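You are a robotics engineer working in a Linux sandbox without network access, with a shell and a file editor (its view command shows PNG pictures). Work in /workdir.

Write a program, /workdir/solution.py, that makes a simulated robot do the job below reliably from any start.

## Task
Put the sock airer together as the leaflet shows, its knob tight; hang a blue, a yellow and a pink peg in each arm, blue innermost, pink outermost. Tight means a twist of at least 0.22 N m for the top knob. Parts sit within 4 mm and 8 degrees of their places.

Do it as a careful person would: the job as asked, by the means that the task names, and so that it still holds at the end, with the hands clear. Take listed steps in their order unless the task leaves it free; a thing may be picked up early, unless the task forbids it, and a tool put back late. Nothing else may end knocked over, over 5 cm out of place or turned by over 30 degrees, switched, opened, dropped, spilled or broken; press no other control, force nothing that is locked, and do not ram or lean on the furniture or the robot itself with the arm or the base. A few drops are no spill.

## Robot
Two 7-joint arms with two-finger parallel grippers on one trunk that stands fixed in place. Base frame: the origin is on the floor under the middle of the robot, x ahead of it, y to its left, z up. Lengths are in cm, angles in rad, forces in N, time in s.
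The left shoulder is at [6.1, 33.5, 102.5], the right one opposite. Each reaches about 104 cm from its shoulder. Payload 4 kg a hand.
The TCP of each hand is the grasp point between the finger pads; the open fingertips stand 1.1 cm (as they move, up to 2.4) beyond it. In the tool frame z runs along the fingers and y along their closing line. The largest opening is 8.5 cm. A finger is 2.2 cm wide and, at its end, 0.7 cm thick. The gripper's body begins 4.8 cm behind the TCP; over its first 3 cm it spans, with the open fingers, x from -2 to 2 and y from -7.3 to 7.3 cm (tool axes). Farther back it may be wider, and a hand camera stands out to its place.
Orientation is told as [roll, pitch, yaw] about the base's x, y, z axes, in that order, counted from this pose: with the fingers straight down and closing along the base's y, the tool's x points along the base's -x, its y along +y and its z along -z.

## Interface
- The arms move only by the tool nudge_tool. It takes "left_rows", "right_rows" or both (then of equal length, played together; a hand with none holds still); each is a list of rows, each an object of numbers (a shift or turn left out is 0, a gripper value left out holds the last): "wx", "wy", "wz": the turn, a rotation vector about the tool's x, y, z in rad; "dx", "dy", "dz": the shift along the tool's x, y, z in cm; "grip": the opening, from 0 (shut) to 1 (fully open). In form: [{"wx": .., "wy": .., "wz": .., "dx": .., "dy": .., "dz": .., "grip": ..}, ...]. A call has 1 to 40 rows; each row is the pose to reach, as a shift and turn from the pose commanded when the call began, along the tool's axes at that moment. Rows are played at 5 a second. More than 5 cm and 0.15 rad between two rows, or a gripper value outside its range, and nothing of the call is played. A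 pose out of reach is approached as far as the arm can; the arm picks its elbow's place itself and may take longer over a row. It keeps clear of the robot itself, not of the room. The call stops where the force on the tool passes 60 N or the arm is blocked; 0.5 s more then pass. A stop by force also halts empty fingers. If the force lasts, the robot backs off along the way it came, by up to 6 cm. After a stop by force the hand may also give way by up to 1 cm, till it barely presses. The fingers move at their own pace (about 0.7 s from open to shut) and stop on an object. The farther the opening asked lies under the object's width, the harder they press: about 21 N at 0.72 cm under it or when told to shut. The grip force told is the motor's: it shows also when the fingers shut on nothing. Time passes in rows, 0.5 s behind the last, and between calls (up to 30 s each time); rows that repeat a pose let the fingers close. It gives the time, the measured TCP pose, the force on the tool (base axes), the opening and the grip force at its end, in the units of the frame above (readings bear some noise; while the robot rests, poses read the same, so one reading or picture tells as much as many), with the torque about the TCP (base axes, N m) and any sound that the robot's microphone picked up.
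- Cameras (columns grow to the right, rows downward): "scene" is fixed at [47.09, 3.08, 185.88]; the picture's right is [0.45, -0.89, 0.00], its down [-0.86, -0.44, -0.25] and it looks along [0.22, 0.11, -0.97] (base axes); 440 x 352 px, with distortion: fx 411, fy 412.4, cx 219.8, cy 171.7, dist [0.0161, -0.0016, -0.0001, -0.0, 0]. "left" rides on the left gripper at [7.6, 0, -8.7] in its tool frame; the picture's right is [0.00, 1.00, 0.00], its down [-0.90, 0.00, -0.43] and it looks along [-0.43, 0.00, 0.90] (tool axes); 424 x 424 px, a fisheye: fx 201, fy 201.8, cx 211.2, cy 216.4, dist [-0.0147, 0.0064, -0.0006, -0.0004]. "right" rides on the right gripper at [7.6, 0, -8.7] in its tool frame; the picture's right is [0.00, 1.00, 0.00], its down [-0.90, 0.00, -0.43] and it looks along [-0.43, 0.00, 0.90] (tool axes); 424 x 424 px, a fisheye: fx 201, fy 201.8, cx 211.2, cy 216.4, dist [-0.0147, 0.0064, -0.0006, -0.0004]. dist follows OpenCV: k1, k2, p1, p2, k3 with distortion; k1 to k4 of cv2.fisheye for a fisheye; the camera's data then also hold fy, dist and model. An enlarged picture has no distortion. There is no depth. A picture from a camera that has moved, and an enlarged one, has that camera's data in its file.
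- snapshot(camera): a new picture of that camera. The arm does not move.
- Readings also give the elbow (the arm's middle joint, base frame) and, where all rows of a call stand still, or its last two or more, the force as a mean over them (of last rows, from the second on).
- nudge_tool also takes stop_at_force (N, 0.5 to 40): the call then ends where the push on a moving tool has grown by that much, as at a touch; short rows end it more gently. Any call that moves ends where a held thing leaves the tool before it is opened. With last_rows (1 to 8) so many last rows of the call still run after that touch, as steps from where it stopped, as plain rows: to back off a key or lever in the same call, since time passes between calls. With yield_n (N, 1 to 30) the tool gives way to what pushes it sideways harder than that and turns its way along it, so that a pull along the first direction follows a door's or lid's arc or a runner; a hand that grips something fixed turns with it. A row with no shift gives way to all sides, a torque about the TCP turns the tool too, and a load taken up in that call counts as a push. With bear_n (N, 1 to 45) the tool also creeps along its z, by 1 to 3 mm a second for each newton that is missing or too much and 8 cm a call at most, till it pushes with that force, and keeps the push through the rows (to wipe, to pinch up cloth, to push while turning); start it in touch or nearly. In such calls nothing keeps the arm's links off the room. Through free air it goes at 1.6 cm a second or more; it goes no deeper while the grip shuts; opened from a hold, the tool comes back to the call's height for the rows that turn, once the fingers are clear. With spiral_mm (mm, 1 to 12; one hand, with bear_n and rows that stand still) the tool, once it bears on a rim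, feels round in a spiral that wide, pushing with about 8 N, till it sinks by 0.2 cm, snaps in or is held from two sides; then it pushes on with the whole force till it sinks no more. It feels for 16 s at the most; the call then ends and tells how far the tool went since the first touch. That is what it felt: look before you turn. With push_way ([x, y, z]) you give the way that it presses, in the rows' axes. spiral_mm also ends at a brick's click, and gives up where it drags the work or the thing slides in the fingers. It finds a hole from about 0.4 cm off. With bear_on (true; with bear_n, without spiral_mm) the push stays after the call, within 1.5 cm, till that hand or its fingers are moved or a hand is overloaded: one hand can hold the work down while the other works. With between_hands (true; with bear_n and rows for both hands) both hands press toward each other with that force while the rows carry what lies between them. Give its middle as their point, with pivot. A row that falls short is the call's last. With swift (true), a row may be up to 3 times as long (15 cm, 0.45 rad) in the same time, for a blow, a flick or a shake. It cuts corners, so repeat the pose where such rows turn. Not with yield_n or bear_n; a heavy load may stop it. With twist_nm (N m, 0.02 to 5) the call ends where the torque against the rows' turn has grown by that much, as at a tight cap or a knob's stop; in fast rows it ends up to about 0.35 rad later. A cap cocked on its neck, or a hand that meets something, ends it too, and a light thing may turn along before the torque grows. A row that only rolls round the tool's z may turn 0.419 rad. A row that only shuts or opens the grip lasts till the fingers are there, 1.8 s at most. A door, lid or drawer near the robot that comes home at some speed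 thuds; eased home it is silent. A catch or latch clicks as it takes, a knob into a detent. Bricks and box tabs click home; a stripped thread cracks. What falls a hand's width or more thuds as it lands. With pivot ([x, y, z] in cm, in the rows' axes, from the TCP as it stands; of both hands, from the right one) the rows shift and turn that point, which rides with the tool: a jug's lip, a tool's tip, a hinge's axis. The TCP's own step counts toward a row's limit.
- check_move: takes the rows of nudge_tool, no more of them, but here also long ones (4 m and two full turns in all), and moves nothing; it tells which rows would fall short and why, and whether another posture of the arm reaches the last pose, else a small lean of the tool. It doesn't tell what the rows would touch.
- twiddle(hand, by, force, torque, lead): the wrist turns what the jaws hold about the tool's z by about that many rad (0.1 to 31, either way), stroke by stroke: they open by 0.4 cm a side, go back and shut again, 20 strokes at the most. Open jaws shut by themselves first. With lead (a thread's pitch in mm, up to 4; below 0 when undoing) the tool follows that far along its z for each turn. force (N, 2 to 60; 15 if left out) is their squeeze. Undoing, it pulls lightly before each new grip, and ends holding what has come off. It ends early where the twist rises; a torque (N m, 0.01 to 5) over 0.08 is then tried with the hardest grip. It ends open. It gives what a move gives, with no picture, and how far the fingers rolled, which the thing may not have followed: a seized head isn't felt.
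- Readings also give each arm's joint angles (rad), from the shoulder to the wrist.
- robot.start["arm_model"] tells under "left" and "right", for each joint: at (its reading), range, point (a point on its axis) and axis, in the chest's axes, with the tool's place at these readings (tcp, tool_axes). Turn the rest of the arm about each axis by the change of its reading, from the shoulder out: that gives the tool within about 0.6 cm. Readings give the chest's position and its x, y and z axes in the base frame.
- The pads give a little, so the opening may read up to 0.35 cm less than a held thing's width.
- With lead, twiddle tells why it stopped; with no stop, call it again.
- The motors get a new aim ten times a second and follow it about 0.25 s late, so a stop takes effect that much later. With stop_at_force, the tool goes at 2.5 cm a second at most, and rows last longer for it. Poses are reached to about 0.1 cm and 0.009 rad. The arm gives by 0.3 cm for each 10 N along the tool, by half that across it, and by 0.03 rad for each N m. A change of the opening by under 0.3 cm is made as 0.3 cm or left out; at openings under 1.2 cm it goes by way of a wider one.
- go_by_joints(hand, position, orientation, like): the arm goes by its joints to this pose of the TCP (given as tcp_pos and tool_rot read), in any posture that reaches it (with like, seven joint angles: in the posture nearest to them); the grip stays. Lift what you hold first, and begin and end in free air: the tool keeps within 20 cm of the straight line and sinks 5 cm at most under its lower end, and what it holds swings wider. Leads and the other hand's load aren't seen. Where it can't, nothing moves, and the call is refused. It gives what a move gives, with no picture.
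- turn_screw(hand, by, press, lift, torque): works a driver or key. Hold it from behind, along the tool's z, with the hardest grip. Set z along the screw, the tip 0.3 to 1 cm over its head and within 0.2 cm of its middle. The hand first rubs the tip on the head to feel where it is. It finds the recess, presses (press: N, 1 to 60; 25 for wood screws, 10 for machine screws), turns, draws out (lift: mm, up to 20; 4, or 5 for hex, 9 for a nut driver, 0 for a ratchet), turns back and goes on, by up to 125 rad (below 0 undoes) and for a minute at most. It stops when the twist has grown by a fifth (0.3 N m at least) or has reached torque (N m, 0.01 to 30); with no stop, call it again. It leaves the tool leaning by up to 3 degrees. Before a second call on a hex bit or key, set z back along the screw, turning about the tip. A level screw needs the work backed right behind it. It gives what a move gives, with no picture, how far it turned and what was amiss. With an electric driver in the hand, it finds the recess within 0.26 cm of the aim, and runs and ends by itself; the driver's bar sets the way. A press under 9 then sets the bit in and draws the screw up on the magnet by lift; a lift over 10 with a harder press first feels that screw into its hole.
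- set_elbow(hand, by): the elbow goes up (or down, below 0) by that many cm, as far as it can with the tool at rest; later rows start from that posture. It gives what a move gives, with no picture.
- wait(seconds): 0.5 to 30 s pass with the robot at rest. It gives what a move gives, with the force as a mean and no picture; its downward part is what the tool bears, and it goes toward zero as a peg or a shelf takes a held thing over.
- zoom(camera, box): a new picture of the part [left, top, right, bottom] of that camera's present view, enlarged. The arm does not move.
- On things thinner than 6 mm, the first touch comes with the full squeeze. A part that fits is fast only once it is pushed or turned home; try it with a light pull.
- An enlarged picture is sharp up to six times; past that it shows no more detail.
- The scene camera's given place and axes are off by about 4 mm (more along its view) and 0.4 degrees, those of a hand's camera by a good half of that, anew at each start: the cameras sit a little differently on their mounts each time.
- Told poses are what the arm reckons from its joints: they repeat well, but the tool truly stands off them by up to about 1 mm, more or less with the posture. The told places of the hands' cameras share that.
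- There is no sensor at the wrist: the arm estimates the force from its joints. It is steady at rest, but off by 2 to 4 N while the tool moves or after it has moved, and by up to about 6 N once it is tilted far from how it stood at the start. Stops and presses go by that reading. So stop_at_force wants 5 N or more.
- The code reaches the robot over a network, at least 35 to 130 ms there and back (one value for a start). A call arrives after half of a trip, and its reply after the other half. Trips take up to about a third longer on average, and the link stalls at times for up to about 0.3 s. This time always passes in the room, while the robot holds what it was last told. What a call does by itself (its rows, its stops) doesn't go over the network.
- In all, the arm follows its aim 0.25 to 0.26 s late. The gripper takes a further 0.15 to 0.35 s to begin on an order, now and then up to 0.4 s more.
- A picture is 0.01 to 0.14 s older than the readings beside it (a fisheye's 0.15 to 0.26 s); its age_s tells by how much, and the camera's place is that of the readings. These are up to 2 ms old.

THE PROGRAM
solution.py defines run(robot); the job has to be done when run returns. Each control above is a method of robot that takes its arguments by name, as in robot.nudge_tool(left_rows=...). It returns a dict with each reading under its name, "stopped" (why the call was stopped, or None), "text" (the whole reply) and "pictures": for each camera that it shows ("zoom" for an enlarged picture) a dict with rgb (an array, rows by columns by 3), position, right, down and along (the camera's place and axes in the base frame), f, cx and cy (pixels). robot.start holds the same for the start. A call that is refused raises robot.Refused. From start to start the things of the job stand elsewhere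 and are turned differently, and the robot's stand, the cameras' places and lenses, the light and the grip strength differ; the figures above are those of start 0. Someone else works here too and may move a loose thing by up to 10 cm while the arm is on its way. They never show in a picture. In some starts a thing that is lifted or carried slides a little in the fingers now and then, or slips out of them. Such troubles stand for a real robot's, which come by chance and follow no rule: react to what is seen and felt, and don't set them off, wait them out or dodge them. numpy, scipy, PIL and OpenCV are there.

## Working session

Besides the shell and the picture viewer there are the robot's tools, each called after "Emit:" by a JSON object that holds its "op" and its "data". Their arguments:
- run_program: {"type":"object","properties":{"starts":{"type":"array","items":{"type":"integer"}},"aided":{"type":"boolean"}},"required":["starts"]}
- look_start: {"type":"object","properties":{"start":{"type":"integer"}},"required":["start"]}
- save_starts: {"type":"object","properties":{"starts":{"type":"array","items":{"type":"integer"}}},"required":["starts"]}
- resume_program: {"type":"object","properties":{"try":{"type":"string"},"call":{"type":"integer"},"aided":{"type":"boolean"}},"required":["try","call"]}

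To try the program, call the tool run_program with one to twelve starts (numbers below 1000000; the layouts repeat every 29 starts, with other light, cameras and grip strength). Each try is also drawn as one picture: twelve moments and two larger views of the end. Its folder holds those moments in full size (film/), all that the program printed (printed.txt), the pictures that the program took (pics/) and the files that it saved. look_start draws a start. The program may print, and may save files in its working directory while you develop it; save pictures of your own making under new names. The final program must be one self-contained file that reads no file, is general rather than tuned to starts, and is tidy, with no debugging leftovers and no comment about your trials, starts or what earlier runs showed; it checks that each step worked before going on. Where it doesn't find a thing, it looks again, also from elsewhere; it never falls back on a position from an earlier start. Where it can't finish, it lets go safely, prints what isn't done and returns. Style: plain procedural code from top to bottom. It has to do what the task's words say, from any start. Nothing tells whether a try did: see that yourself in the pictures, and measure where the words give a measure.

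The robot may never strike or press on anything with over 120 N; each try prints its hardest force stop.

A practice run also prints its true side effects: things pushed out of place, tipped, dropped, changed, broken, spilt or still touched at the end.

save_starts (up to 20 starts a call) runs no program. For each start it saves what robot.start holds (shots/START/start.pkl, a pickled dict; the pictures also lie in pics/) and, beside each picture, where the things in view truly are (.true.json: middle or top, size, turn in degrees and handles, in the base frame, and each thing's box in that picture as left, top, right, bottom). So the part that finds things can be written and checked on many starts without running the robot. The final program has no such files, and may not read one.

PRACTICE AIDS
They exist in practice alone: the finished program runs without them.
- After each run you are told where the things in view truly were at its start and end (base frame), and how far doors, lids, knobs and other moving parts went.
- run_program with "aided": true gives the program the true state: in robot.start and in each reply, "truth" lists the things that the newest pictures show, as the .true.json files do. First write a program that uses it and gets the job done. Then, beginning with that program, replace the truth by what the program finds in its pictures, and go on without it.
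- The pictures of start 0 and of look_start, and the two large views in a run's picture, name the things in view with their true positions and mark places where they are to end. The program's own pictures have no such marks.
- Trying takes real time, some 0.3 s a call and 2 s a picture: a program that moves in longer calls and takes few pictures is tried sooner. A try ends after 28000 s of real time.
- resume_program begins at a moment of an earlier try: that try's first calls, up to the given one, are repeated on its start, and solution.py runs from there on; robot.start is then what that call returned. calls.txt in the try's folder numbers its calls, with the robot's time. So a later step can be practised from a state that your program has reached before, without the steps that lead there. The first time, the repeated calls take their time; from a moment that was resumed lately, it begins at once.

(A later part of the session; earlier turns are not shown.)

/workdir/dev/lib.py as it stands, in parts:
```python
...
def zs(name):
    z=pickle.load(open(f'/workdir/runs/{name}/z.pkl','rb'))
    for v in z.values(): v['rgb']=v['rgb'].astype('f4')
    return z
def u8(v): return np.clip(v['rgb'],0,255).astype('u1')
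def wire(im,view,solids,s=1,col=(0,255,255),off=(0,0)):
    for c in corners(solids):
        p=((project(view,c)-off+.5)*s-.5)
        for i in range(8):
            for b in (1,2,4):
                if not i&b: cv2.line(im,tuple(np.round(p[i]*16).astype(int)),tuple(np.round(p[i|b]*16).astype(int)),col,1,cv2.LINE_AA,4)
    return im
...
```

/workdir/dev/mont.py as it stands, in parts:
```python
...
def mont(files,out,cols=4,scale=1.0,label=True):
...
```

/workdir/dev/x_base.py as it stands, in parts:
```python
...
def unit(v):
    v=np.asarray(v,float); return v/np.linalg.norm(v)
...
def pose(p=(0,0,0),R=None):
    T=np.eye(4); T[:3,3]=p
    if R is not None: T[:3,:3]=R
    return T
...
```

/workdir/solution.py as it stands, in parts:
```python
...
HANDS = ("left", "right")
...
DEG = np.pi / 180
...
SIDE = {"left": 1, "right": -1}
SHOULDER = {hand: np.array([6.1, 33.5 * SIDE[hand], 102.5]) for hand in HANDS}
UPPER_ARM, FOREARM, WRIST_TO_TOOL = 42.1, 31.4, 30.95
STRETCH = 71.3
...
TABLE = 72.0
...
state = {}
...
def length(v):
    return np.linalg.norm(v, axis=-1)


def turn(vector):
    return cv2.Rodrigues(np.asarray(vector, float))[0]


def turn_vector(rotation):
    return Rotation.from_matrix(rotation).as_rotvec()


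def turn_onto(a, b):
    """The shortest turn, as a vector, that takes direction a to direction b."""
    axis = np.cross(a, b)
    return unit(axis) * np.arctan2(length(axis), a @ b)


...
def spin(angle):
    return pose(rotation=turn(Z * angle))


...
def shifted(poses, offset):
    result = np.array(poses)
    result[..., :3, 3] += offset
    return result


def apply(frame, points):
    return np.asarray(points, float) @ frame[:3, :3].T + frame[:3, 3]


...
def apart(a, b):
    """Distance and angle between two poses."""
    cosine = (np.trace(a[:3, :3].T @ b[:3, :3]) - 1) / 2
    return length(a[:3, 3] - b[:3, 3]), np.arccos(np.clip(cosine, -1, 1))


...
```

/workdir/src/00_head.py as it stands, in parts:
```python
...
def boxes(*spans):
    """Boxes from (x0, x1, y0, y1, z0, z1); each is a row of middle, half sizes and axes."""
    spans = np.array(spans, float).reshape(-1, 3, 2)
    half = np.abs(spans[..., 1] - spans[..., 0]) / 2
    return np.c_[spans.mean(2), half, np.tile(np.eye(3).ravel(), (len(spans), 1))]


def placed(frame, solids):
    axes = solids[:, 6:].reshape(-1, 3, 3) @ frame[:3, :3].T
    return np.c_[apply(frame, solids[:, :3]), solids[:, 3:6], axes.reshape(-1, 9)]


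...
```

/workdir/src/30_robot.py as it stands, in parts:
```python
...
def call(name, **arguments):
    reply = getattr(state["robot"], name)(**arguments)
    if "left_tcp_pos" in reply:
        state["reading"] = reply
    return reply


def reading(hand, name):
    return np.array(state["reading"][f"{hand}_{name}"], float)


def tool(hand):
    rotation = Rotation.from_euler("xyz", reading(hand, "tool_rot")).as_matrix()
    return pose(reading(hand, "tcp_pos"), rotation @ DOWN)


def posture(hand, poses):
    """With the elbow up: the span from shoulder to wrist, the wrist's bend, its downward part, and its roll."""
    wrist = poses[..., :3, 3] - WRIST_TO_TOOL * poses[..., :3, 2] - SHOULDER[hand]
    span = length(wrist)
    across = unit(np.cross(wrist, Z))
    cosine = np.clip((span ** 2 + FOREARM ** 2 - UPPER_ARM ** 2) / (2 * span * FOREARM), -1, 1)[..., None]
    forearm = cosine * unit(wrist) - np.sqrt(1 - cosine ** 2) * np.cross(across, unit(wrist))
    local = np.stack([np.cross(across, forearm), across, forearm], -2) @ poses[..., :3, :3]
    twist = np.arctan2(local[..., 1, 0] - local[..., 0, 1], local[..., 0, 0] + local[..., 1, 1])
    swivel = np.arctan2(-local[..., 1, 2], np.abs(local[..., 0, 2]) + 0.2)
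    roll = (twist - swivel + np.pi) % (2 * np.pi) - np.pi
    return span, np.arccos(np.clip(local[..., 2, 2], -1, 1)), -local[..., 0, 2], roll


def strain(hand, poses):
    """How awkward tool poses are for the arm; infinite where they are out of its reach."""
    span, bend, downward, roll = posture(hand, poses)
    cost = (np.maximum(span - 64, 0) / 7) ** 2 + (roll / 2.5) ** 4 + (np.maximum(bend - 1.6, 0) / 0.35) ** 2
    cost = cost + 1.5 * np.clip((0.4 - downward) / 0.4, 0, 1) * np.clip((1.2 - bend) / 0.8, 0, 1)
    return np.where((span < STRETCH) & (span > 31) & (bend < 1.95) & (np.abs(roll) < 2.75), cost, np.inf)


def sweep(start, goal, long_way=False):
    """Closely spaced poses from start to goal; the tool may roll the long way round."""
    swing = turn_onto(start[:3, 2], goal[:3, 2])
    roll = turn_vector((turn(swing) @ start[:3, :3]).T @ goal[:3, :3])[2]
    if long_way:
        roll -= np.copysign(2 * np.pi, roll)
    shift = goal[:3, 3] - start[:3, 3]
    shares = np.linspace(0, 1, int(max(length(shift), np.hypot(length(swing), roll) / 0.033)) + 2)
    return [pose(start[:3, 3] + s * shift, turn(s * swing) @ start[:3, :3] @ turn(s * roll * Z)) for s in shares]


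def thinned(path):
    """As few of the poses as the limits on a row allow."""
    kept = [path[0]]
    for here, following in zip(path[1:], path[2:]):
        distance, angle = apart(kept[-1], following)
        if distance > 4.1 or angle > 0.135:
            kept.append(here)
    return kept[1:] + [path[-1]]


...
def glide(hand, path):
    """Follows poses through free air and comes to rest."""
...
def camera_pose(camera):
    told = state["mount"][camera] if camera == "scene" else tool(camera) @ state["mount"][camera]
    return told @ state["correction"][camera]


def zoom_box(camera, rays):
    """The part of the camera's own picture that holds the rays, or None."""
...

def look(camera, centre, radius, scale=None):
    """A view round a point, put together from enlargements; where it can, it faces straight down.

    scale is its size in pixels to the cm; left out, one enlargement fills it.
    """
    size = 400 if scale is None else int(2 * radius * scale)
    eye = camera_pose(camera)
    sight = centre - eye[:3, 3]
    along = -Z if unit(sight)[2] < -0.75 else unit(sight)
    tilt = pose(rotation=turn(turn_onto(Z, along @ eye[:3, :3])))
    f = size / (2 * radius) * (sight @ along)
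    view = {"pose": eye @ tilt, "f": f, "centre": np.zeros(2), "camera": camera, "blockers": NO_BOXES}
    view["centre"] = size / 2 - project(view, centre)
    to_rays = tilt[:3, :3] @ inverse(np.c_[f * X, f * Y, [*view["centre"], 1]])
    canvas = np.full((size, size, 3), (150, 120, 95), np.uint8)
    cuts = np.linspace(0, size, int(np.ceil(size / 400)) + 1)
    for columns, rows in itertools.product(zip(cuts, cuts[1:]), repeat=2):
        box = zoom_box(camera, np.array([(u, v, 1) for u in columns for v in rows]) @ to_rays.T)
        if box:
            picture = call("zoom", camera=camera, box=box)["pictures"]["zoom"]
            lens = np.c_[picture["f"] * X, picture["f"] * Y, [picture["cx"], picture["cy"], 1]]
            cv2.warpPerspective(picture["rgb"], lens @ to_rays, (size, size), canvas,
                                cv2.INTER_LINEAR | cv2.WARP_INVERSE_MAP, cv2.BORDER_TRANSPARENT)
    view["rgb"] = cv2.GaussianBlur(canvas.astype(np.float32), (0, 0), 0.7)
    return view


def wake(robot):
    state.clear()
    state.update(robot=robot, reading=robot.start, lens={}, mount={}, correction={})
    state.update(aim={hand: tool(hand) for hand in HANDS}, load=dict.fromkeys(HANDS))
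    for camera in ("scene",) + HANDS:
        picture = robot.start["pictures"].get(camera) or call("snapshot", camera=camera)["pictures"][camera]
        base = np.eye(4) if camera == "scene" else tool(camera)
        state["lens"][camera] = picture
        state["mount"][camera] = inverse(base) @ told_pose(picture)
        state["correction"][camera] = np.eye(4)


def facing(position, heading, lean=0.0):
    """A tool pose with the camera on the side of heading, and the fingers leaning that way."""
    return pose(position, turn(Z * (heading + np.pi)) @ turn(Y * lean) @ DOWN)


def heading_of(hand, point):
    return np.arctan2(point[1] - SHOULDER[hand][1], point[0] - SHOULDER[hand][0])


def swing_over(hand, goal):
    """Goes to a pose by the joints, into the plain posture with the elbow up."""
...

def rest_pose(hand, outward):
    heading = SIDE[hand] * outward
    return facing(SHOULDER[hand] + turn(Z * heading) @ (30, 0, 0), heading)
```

```bash
cd /workdir && cat dev/dims3.py dev/dimlib.py dev/mont.py; ls runs | tail -30; python3 -c "
import json
d=json.load(open('shots/0/pics/000_scene.true.json')) if __import__('os').path.exists('shots/0/pics/000_scene.true.json') else None
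print(d)" | head -c 2500; ls shots/0 shots/0/pics
```

```text
from dimlib import *
def bx(x0,x1,y0,y1,z0,z1,skip=()): return block((x1-x0)/2,(y1-y0)/2,z0,z1,0,(x0+x1)/2,(y0+y1)/2,skip)
def board(d):
    S=[(-13,13,d['y0'],d['y1'],-.9,0),(-d['rl'],d['rl'],-d['rw'],d['rw'],0,d['rh']),(d['a']-d['w'],d['a']+d['w'],d['s0'],d['s1'],0,2.4),(d['b']-d['w'],d['b']+d['w'],d['s0'],d['s1'],0,2.4)]
    pe=[block(1,.7,4.6,6,.22,x) for x in (np.arange(6)-2.5)*4.2]
    return dict(edges=np.concatenate([bx(*s) for s in S]+pe),core=core(boxes(*S)))
G=[];A=[];F=[];PG=[]
for s in (0,8,19,3):
    z=zs(f'016_start{s}'); v=z['scene']; P=[t for t in v['truth'] if 'peg' in t['name']]
    G.append((tpose(P[0])@pose([10.5,0,-3]),[z['rack7']]))
    if s in(0,8): G.append((tpose(P[6])@pose([10.5,0,-3]),[v]))
    for n,w in z.items():
        if n.startswith('arm') and w['truth']['tilt']==0: A.append((shifted(tpose(w['truth']),Z),[w]))
        if n.startswith('fing'): F.append((w['tool'][w['camera']],[w])); print(w['opening'])
d=dict(y0=-3.3,y1=29,rl=12.2,rw=1.4,rh=2.2,a=-6.2,b=.8,w=.45,s0=5.2,s1=15.2)
o=joint(board,d,list(d),G,[1,1,1,.02,.02,.1])[:1]
def arm(d):
    e=[block(d['L']/2,1.1,-.4,.4)]
    e+=[rim(rectangle(d['sl']/2,d['sw']/2,s*.4,x),s*Z) for x in (d['s0'],d['s0']+3.5,d['s0']+7) for s in (-1,1)]
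    return dict(edges=np.concatenate(e),core=SHAPES['arm']['core'])
d=dict(L=13.6,sl=1.5,sw=1,s0=-1.8)
o+=joint(arm,d,list(d),A,[1,1,1,.01,.01,.1])[:1]
def fingers(d):
    e=[]
    for s in (1,-1):
        e+=[edge(np.array([x,s*y,d['z0']]),np.array([x,s*y,.55]),X*np.sign(x),n*s*Y,0) for x,y,n in [(1.1,d['i'],-1),(1.1,d['o'],1),(-1.1,d['i'],-1)]]
        e+=[edge(np.array([1.1-d['r'],s*4.4,1.1-d['r']]),np.array([1.1-d['r'],s*5.02,1.1-d['r']]),X,Z,d['r'])]*2
        e+=[edge(np.array([-.6,s*d['i'],1.1]),np.array([.6,s*d['i'],1.1]),-s*Y,Z,0),edge(np.array([-1.1,s*d['i'],d['z0']]),np.array([1.1,s*d['i'],d['z0']]),-s*Y,-Z,0)]
    return dict(edges=np.concatenate(e),core=NO_BOXES)
d=dict(i=4.26,o=4.96,z0=-2.65,r=.45)
o+=joint(fingers,d,['o','z0','r'],F,[1,1,1,.005,.005,.005])[:4]
mont(o,'pics/a.png',3,1.5)
from lib import *
def core(b,s=.09):
    b=b.copy(); b[:,3:6]-=s; return b
def arm(d):
    e=[block(6.8,1.1,-d['t']/2,d['t']/2,d['r'])]
    e+=[rim(rectangle(d['sl']/2,d['sw']/2,s*d['t']/2,x),s*Z) for x in (d['s0'],d['s0']+3.5,d['s0']+7) for s in (-1,1)]
    z=-d['t']/2-d['tl']; h=d['tw']/2
    e+=[loft([rectangle(h-d['c'],h-d['c'],z,d['tx']),rectangle(h,h,z+d['ch'],d['tx']),rectangle(h,h,-d['t']/2,d['tx'])],skip=(2,))]
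    return dict(edges=np.concatenate(e),core=core(boxes((-6.8,6.8,-1.1,1.1,-.4,.4),(-6.6,-5.6,-.5,.5,-2.4,0)),.04))
def hub(d):
    e=[block(2.8,2.8,-d['h']/2,d['h']/2)]+[rim(rectangle(h,h,s*d['h']/2,x,y),s*Z) for s in(-1,1) for x,y,h in [(0,0,d['c']/2),(d['p'],0,d['o']/2),(-d['p'],0,d['o']/2),(0,d['p'],d['o']/2),(0,-d['p'],d['o']/2)]]
    return dict(edges=np.concatenate(e),core=core(boxes((-2.8,2.8,-2.8,2.8,-1.1,1.1)),.04))
def post(d):
    e=[loft([rectangle(.8-d['c'],.8-d['c'],0),rectangle(.8,.8,d['ch']),rectangle(.8,.8,13.5)]),loft([rectangle(d['w']/2,d['w']/2,13.5),rectangle(d['w']/2,d['w']/2,d['z1']),rectangle(d['w2']/2,d['w2']/2,d['z2'])],skip=(0,)),
      loft([rectangle(.001,.001,d['z2']+.1),rectangle(.001,.001,d['top']-.15)],d['r'],skip=(0,1)),loft([circle(d['r'],d['top']-.1,12),circle(d['r2'],d['top'],12)],ribs=False,skip=(0,))]
    return dict(edges=np.concatenate(e),core=core(boxes((-.8,.8,-.8,.8,0.2,13.5),(-.5,.5,-.5,.5,13,15.3),(-.32,.32,-.32,.32,15,17.8)),.04))
def foot(d):
    e=[block(d['b']/2,d['b']/2,2.2,5.2,d['br'],skip=(0,)),rim(rectangle(d['h']/2,d['h']/2,5.2),Z),loft([circle(7.5-d['r'],d['r'],96),circle(7.5-d['r'],d['t']-d['r'],96)],d['r'],ribs=False)]
    return dict(edges=np.concatenate(e),core=core(boxes((-1.6,1.6,-1.6,1.6,0,5.2)),.04))
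def peg(d):
    e=[block(1,.7,-d['h'],0,d['r']),loft([rectangle(d['tip']/2,d['t']/2,-d['l']),rectangle(d['w']/2,d['t']/2,-d['l']+d['tl']),rectangle(d['w']/2,d['t']/2,-d['h'])],skip=(1,2))]
    return dict(edges=np.concatenate(e),core=core(boxes((-1,1,-.7,.7,-1.6,0),(-.7,.7,-.45,.45,-5,0))))
def knob(d):
    a=(np.arange(72)+.5)*2*np.pi/72; r=d['r']+d['l']*np.cos(6*a)+d['l2']*np.cos(12*a)+d['l3']*np.cos(18*a)
    ring=lambda z,i:np.c_[(r-i)*np.cos(a),(r-i)*np.sin(a),a*0+z]
    e=[loft([ring(0,0),ring(1,0)],ribs=False,skip=(1,)),loft([ring(0,.15),ring(d['h']-.15,.15)],.15,skip=(0,))]
    return dict(edges=np.concatenate(e),core=boxes((-1.3,1.3,-1.9,1.9,0.1,d['h'])))
def joint(make,d,free,groups,slack=[2,2,2,.2,.2,.2]):
    d=dict(d); Ts=[]
    for T,vs in groups:
        rng=np.random.default_rng(0)
        Ts.append(max((fit(make(d),nudged(T,np.r_[rng.normal(size=3)*.2,0,0,rng.normal()*.03]),vs,slack,(25,15,10,6,4,2.5,2)) for k in range(14)),key=lambda r:r[1])[0])
    for it in range(8):
        m=make(d); A=[];b=[];w=[]; n=len(groups)
        for g,(T,(_,vs)) in enumerate(zip(Ts,groups)):
            for v in vs:
                P,px,nr,_=visible_edges(m,T,v); off,st=nearest_edges(v['rgb'],px,nr,6 if it<4 else 2.5)
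                J=np.zeros((len(P),6*n+len(free)))
                s=np.stack([((project(v,apply(T,P+.001*a))-px)*nr).sum(1) for a in np.eye(3)],1)*1000
                J[:,6*g:6*g+6]=np.c_[s,np.cross(P,s)]
                for k,f in enumerate(free):
                    P2,px2,_,_=visible_edges(make({**d,f:d[f]+1e-4}),T,v)
                    dd=px2[None]-px[:,None]; j=length(dd).argmin(1); dd=dd[np.arange(len(px)),j]
                    J[:,6*n+k]=np.where(length(dd)<.05,(dd*nr).sum(1)*1e4,0)
                A.append(J);b.append(off);w.append(st/(1+(off/(3 if it<4 else 1))**2))
        A,b,w=map(np.concatenate,(A,b,w)); H=(A.T*w)@A+np.diag([1]*(6*n)+[100]*len(free)); x=np.linalg.solve(H,(A.T*w)@b)
        Ts=[nudged(T,x[6*g:6*g+6]) for g,T in enumerate(Ts)]
        for k,f in enumerate(free): d[f]+=x[6*n+k]
    sd=np.sqrt(np.diag(np.linalg.inv(H)))[6*n:]
    print(make.__name__,{f:'%.3f(%.3f)'%(d[f],s) for f,s in zip(free,sd)})
    out=[]
    for T,(_,vs) in zip(Ts,groups):
        T,s=fit(make(d),T,vs,slack,(2,2)); print('  ',T[:3,3],Rotation.from_matrix(T[:3,:3]).as_euler('xyz',degrees=True).round(2),'%.2f'%s); out+=[draw(v,[(make(d),T)],1) for v in vs]
    return out
import sys
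from PIL import Image, ImageDraw
def mont(files,out,cols=4,scale=1.0,label=True):
    ims=[Image.open(f).convert('RGB') if isinstance(f,str) else Image.fromarray(f) for f in files]
    ims=[i.resize((int(i.width*scale),int(i.height*scale)),Image.LANCZOS) for i in ims]
    w=max(i.width for i in ims);h=max(i.height for i in ims)
    rows=(len(ims)+cols-1)//cols
    W=Image.new('RGB',(w*min(cols,len(ims)),h*rows))
    for k,i in enumerate(ims):
        if label and isinstance(files[k],str): ImageDraw.Draw(i).text((2,2),files[k].split('/')[-1],fill=(255,0,0))
        W.paste(i,(w*(k%cols),h*(k//cols)))
    W.save(out)
if __name__=='__main__':
    mont(sys.argv[3:],'/workdir/pics/a.png',int(sys.argv[1]),float(sys.argv[2]))
003_start0
004_start0
005_start0
006_start1
007_start1
008_start1
009_start1
010_start1
011_start1
012_start1
013_start1
014_start1
015_start1
016_start0
016_start19
016_start3
016_start8
{'time_s': 0.0, 'things': [{'name': 'airer foot', 'centre': [71.9, 19.2, 74.6], 'size': [15.0, 15.0, 5.2], 'yaw': 10.0, 'tilt': 0, 'foot_top_z': [72.0, 77.2], 'box': [183, 144, 235, 196]}, {'name': 'square post', 'centre': [83.2, 40.9, 81.8], 'size': [1.6, 1.6, 17.9], 'yaw': -87.0, 'tilt': 0, 'foot_top_z': [72.9, 90.8], 'box': [151, 75, 165, 106]}, {'name': 'square hub', 'centre': [78.1, -11.8, 74.0], 'size': [5.6, 5.6, 2.2], 'yaw': -5.0, 'tilt': 0, 'foot_top_z': [72.9, 75.1], 'box': [305, 185, 334, 214]}, {'name': 'slotted arm', 'centre': [67.6, 47.9, 74.7], 'size': [13.6, 2.2, 2.8], 'yaw': -87.0, 'tilt': 0, 'foot_top_z': [73.3, 76.1], 'box': [89, 124, 135, 149]}, {'name': 'slotted arm', 'centre': [73.1, 48.2, 74.7], 'size': [13.6, 2.2, 2.8], 'yaw': -87.0, 'tilt': 0, 'foot_top_z': [73.3, 76.1], 'box': [98, 107, 144, 132]}, {'name': 'slotted arm', 'centre': [71.1, -14.5,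 74.7], 'size': [13.6, 2.2, 2.8], 'yaw': -100.0, 'tilt': 0, 'foot_top_z': [73.3, 76.1], 'box': [296, 207, 343, 244]}, {'name': 'slotted arm', 'centre': [72.6, -30.1, 73.3], 'size': [13.6, 2.2, 2.8], 'yaw': -148.0, 'tilt': 52, 'foot_top_z': [70.8, 75.9], 'box': [365, 222, 384, 275]}, {'name': 'pink airer peg', 'centre': [59.7, 55.2, 75.9], 'size': [2.0, 1.4, 6.0], 'yaw': -87.0, 'tilt': 0, 'foot_top_z': [72.9, 78.9], 'box': [67, 143, 79, 153]}, {'name': 'blue airer peg', 'centre': [59.9, 51.0, 75.9], 'size': [2.0, 1.4, 6.0], 'yaw': -87.0, 'tilt': 0, 'foot_top_z': [72.9, 78.9], 'box': [81, 149, 92, 158]}, {'name': 'yellow airer peg', 'centre': [60.2, 46.8, 75.9], 'size': [2.0, 1.4, 6.0], 'yaw': -87.0, 'tilt': 0, 'foot_top_z': [72.9, 78.9], 'box': [95, 154, 105, 164]}, {'name': 'yellow airer peg', 'centre': [60.4, 42.6, 75.9], 'size': [2.0, 1.4, 6.0], 'yaw': -87.0, 'tilt': 0, 'foot_top_z': [72.9, 78.9], 'box': [109, 160, 119, 170]}, {'name': 'pink airer peg', 'centre': [60.6, 38.4, 75.9], 'size': [2.0, 1.4, 6.0], 'yaw': -87.0, 'tilt': 0, 'foot_top_z': [72.9, 78.9], 'box': [122, 167, 133, 176]}, {'name': 'blue airer peg', 'centre': [60.8, 34.2, 75.9], 'size': [2.0, 1.4, 6.0], 'yaw': -87.0, 'tilt': 0, 'foot_top_z': [72.9, 78.9], 'box': [136, 173, 146, 182]}, {'name': 'yellow airer peg', 'centre': [60.0, -7.4, 75.9], 'size': [2.0, 1.4, 6.0], 'yaw': -90.0, 'tilt': 0, 'foot_top_z': [72.9, 78.9], 'box': [274, 247, 284, 255]}, {'name': 'pink airer peg', 'centre': [60.0, -11.6, 75.9], 'size': [2.0, 1.4, 6.0], 'yaw': -90.0, 'tilt': 0, 'foot_top_z': [72.9, 78.9], 'box': [289, 254, 299, 263]}, {'name': 'bshots/0:
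pics
start.pkl

shots/0/pics:
000_left.json
000_left.png
000_left.true.json
000_right.json
000_right.png
000_right.true.json
000_scene.json
000_scene.png
000_scene.true.json
```

View /workdir/start0/pics/000_scene.png

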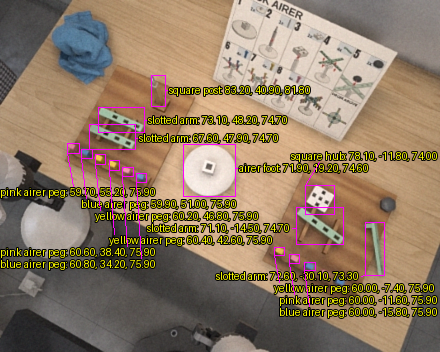

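```bash
cd /workdir && cat > /tmp/a.py <<'E'
import sys; sys.path.insert(0,'dev')
from lib import *
o=[]
for s in (0,3,8,19):
    z=zs(f'016_start{s}'); o.append(cv2.resize(u8(z['scene']),None,fx=.5,fy=.5,interpolation=cv2.INTER_AREA)); print(s,list(z))
mont(o,'pics/a.png',2,1)
E
python3 /tmp/a.py
```

```text
0 ['scene', 'foot0', 'post1', 'arm3', 'arm4', 'rack7', 'fingers_left_rack', 'hub2', 'fingers_right_hub', 'arm5', 'arm6']
3 ['scene', 'foot0', 'post1', 'hub2', 'fingers_right_hub', 'arm3', 'arm4', 'arm5', 'arm6', 'rack7', 'fingers_right_rack']
8 ['scene', 'foot0', 'post1', 'arm3', 'arm4', 'rack7', 'fingers_left_rack', 'hub2', 'fingers_right_hub', 'arm5', 'arm6']
19 ['scene', 'foot0', 'post1', 'hub2', 'fingers_left_hub', 'arm3', 'arm4', 'arm5', 'arm6', 'rack7', 'fingers_left_rack']
```

View /workdir/pics/a.png

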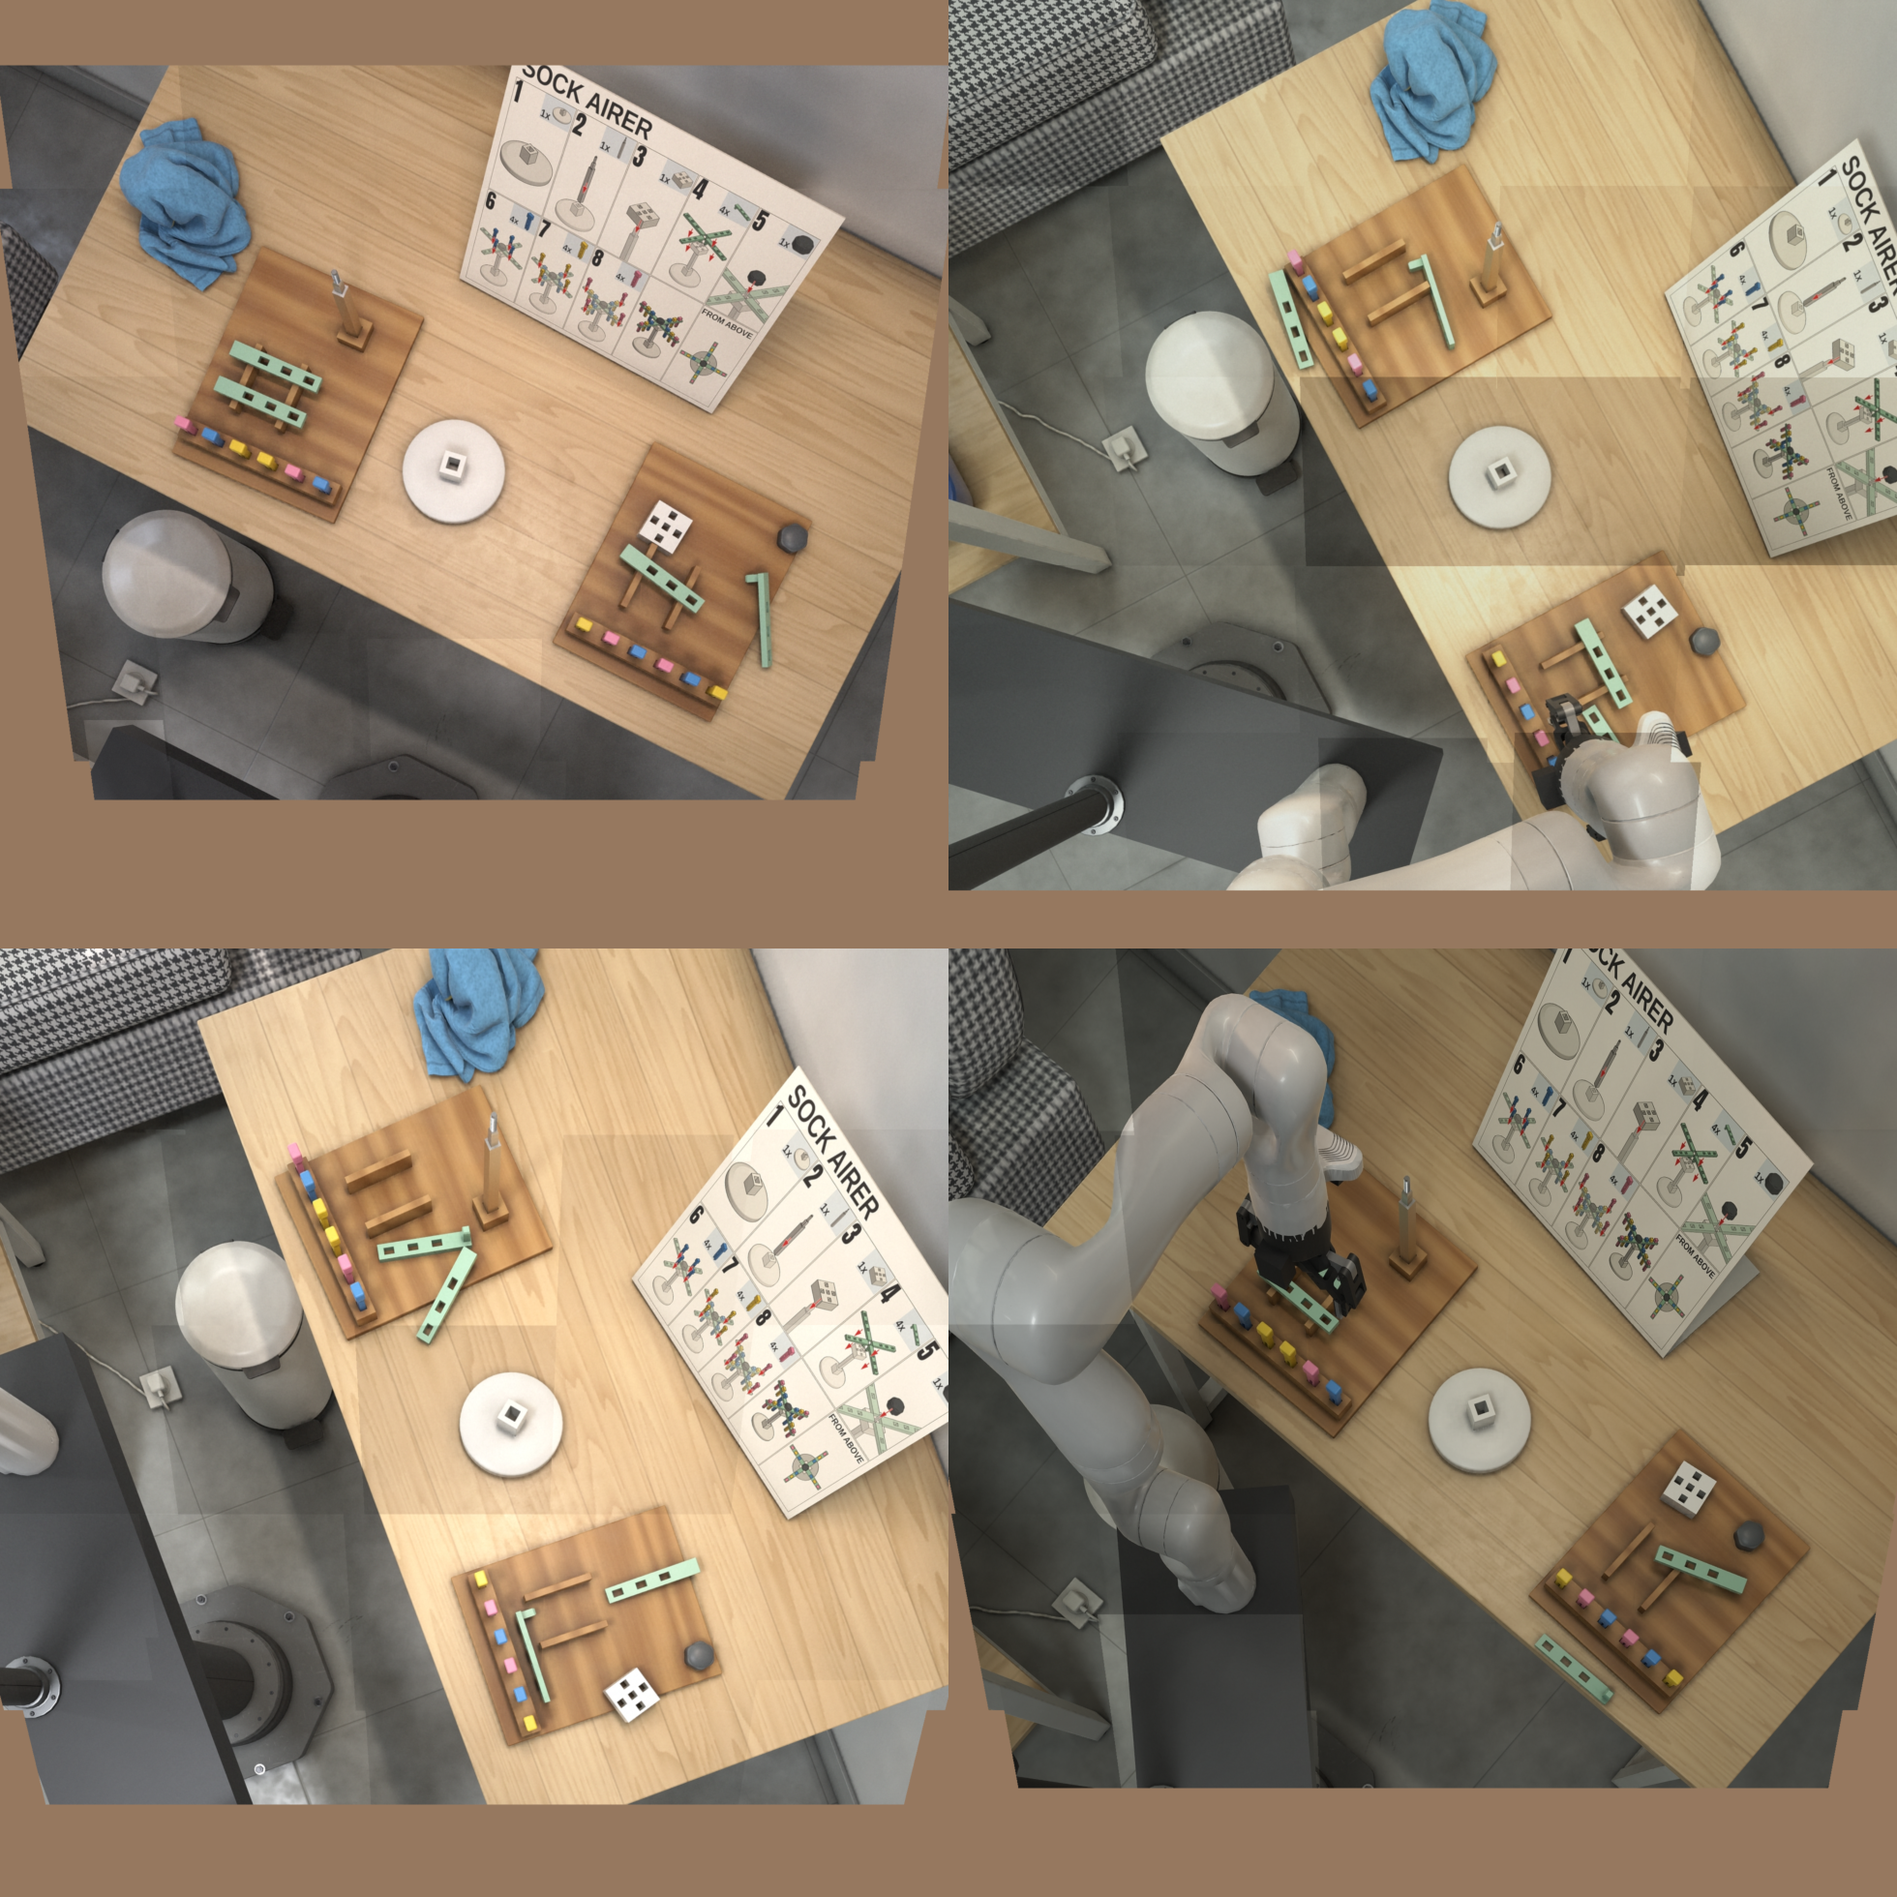

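```bash
cd /workdir && cat > /tmp/a.py <<'E'
import sys; sys.path.insert(0,'dev')
from lib import *
o=[]
for s,n in ((0,'fingers_right_hub'),(19,'fingers_left_hub')):
    z=zs(f'016_start{s}'); v=z[n]; T=v['tool'][v['camera']]
    im=cv2.resize((255*(u8(v)/255.)**.6).astype('u1'),None,fx=2.4,fy=2.4,interpolation=cv2.INTER_CUBIC)
    if s==19: wire(im,v,placed(T,boxes((-1.1,1.1,4.26,4.96,-2.65,1.1),(-1.1,1.1,-4.26,-4.96,-2.65,1.1))),2.4)
    o.append(im)
mont(o,'pics/a.png',2,1)
E
python3 /tmp/a.py
```

```text
(no output)
```

View /workdir/pics/a.png

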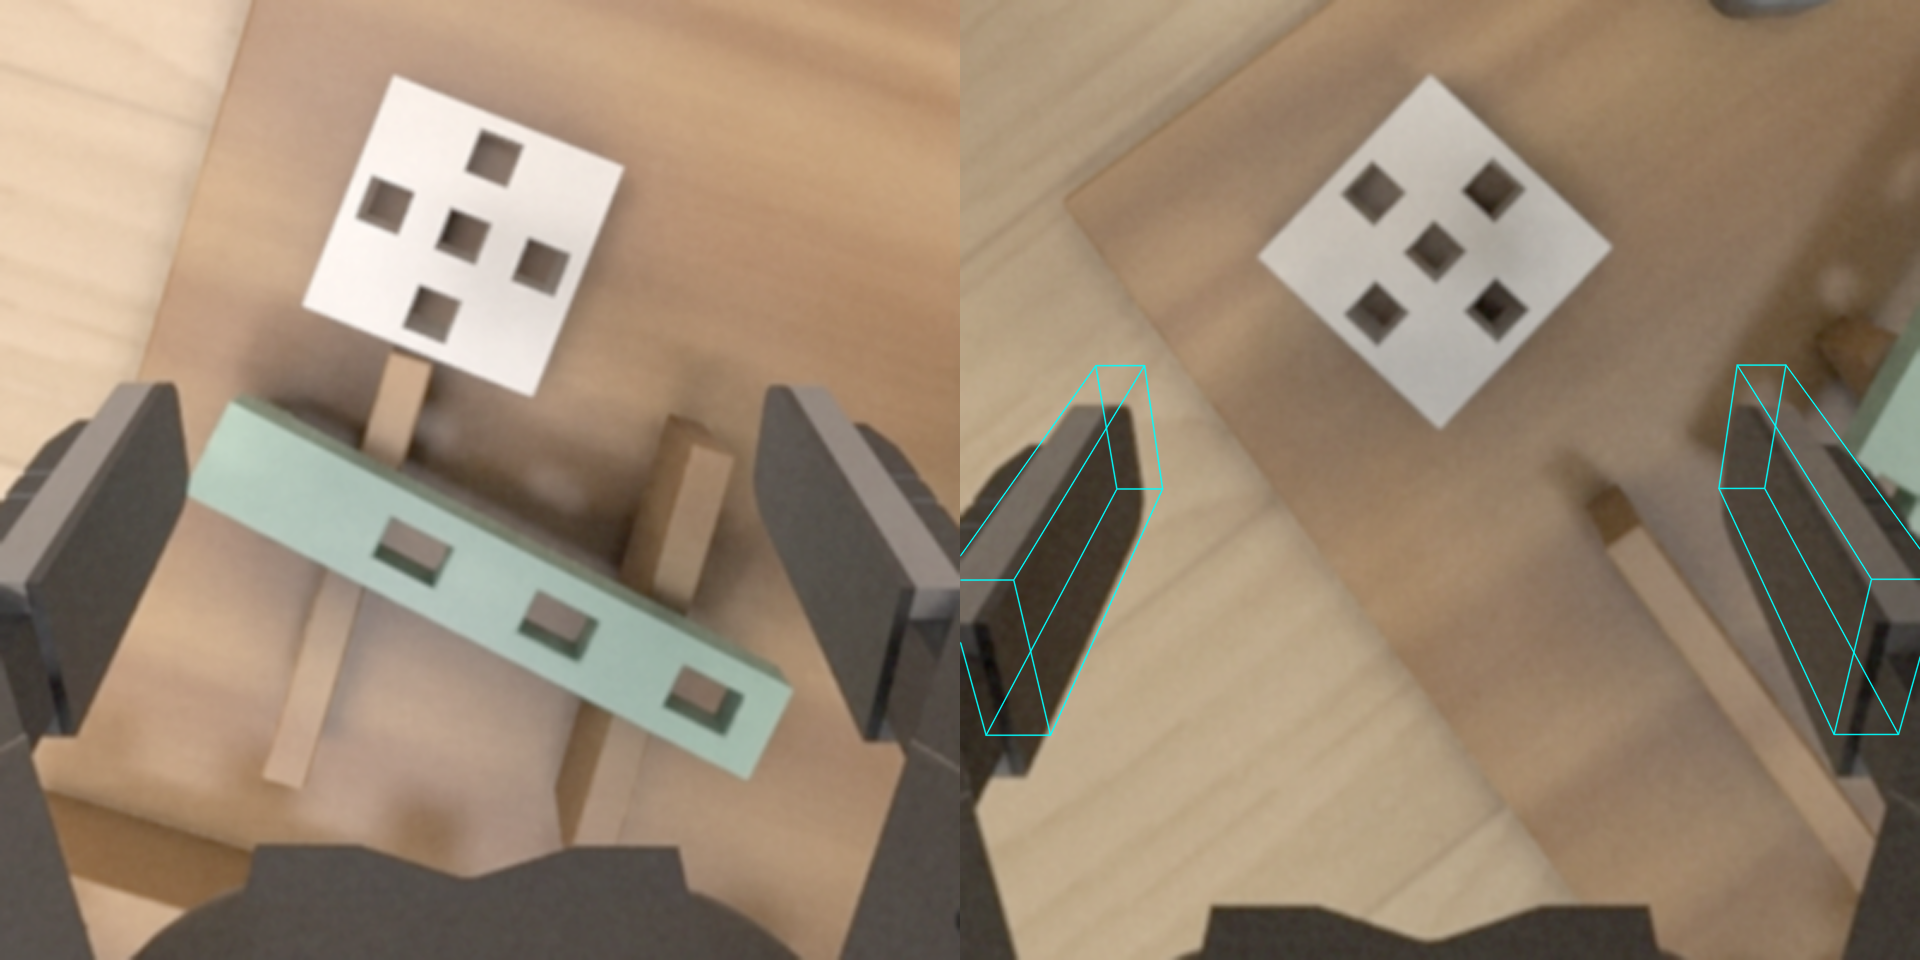

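```bash
cd /workdir && python3 - <<'E'
s=open('src/30_robot.py').read()
a=s.index("    canvas = np.full((size, size, 3)"); b=s.index("def wake")
s=s[:a]+'''    canvas = np.full((size, size, 3), (150, 125, 95), np.float32)
    cuts = np.linspace(0, size, int(np.ceil(size / 400)) + 1).astype(int)
    tiles = list(itertools.product(zip(cuts, cuts[1:]), repeat=2)) if size > 400 else []
    for count, (columns, rows) in enumerate([((0, size), (0, size))] + tiles):
        fresh = enlargement(camera, to_rays, columns, rows)
        seen = np.isfinite(fresh[..., 0])
        if seen.any():
            patch = canvas[slice(*rows), slice(*columns)]
            exposure = np.median((patch[seen] + 1) / (fresh[seen] + 1), 0) if count else 1
            patch[seen] = fresh[seen] * exposure
    view["rgb"] = cv2.GaussianBlur(canvas, (0, 0), 0.7)
    return view


'''+s[b:]
s=s.replace('''def look(camera''','''def enlargement(camera, to_rays, columns, rows):
    """Those columns and rows of a view, from one enlarged picture; not a number where it shows nothing."""
    size = columns[1] - columns[0], rows[1] - rows[0]
    box = zoom_box(camera, np.array([(u, v, 1) for u in np.linspace(*columns, 3)
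                                     for v in np.linspace(*rows, 3)]) @ to_rays.T)
    if not box:
        return np.full((size[1], size[0], 3), np.nan)
    picture = call("zoom", camera=camera, box=box)["pictures"]["zoom"]
    lens = np.c_[picture["f"] * X, picture["f"] * Y, [picture["cx"], picture["cy"], 1]]
    warp = lens @ to_rays @ np.c_[X, Y, [columns[0], rows[0], 1]]
    return cv2.warpPerspective(picture["rgb"].astype(np.float32), warp, size, borderValue=(np.nan,) * 3,
                               flags=cv2.INTER_LINEAR | cv2.WARP_INVERSE_MAP)


def look(camera''')
# routes in the frame that turns with the arm
a=s.index("def sweep("); b=s.index("def thinned")
s=s[:a]+'''def wrist_of(hand, poses):
    return poses[..., :3, 3] - WRIST_TO_TOOL * poses[..., :3, 2] - SHOULDER[hand]


def drawn_in(hand, goal):
    """The pose, shifted toward the shoulder as far as the arm's length asks."""
    wrist = wrist_of(hand, goal)
    excess = length(wrist[:2]) - np.sqrt(STRETCH ** 2 - 1 - wrist[2] ** 2)
    return shifted(goal, -max(excess, 0) * unit(wrist * (1, 1, 0)))


def sweep(hand, start, goal, long_way=False):
    """Closely spaced poses that take the wrist round the shoulder; the tool may roll the long way."""
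    wrists = [wrist_of(hand, end) for end in (start, goal)]
    headings = [np.arctan2(wrist[1], wrist[0]) for wrist in wrists]
    first, last = (turn(-Z * heading) @ end[:3, :3] for heading, end in zip(headings, (start, goal)))
    swing = turn_onto(first[:, 2], last[:, 2])
    roll = turn_vector((turn(swing) @ first).T @ last)[2]
    if long_way:
        roll -= np.copysign(2 * np.pi, roll)
    turning = np.hypot(length(swing), roll) + abs(headings[1] - headings[0])
    path = []
    for share in np.linspace(0, 1, int(max(apart(start, goal)[0], turning / 0.033)) + 2):
        heading, radius, height = np.array([headings, [length(wrist[:2]) for wrist in wrists],
                                            [start[2, 3], goal[2, 3]]]) @ (1 - share, share)
        rotation = turn(Z * heading) @ turn(share * swing) @ first @ turn(share * roll * Z)
        position = SHOULDER[hand] + turn(Z * heading) @ X * radius + WRIST_TO_TOOL * rotation[:, 2]
        path.append(drawn_in(hand, pose([*position[:2], height], rotation)))
    return [start] + path[1:-1] + [goal]


'''+s[b:]
s=s.replace("    wrist = poses[..., :3, 3] - WRIST_TO_TOOL * poses[..., :3, 2] - SHOULDER[hand]\n    span","    wrist = wrist_of(hand, poses)\n    span")
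a=s.index("def rest_pose")
s=s[:a]+'''def table_middle():
    eye = camera_pose("scene")
    return eye[:3, 3] + eye[:3, 2] * (TABLE - eye[2, 3]) / eye[2, 2]


def rest_pose(hand, outward=85 * DEG):
    heading = heading_of(hand, table_middle()) + SIDE[hand] * outward
    return facing(SHOULDER[hand] + turn(Z * heading) @ (29, 0, 4), heading)


def viewpoint(hand, point):
    """A pose from which the hand's camera overlooks the table round a point."""
    return drawn_in(hand, facing([*point[:2], 98], heading_of(hand, point), 28 * DEG))


'''
open('src/30_robot.py','w').write(s)
E
cat > dev/c2.py <<'E'
import pickle,time
def run(robot):
    wake(robot); out={}
    def keep(n,v,**k):
        out[n]={**v,'rgb':np.clip(np.round(v['rgb']),0,255).astype('u1'),'tool':{h:tool(h) for h in HANDS},'opening':{h:reading(h,'opening') for h in HANDS},**k}
    def go(h,G):
        p=min((sweep(h,state['aim'][h],G,l) for l in (0,1)),key=lambda p:np.minimum(strain(h,np.array(p)),9).sum()+.01*len(p))
        glide(h,thinned(p))
    try:
        for h in HANDS: swing_over(h,rest_pose(h))
        T=robot.snapshot(camera='scene')['truth']
        keep('scene',look('scene',table_middle(),70,14),truth=T)
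        pegs=[t for t in T if 'peg' in t['name']]
        foot=np.array(T[0]['centre']); near=min(HANDS,key=lambda g:length(foot-SHOULDER[g]))
        for h,p in zip(HANDS,(pegs[0],pegs[6])):
            c=apply(pose(p['centre'],turn(Z*p['yaw']*DEG)),[10.5,12,-3])
            go(h,viewpoint(h,c))
            keep('fingers_'+h,look(h,apply(tool(h),[0,0,-1]),6.3))
            keep('board_'+h,look(h,c,25,16))
            if h==near and int(foot[0]*10)%2==0:
                top=foot+Z*2.6; hd=heading_of(h,top)
                go(h,viewpoint(h,top))
                for k,(l,r,d) in enumerate([(20,0,12),(20,0,4),(20,-1.9,4),(20,1.9,4),(20,1.9,12),(38,1.,5),(38,0,5),(5,0,4),(5,-1.5,4)]):
                    go(h,drawn_in(h,facing(top,hd,l*DEG)@pose([0,0,-d])@spin(r)))
                    keep(f'cal{k}',look(h,top-Z*2,9))
                go(h,viewpoint(h,top))
            if h=='left': go(h,rest_pose(h))
    except Exception as e: print(repr(e))
    pickle.dump(out,open('z.pkl','wb'))
E
cat src/[0-9]*.py dev/c2.py > solution.py; python3 -c "import solution"; grep -n "grasp\|pick" dev/x3.py dev/x4.py dev/x_base.py | head -20
```

```text
dev/x_base.py:1:import numpy as np, cv2, pickle, time
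dev/x_base.py:61:    S['pics'][name]=p; pickle.dump(S['pics'],open('z.pkl','wb')); return p
dev/x_base.py:64:    S['pics'][name]=p; pickle.dump(S['pics'],open('z.pkl','wb')); return p
```

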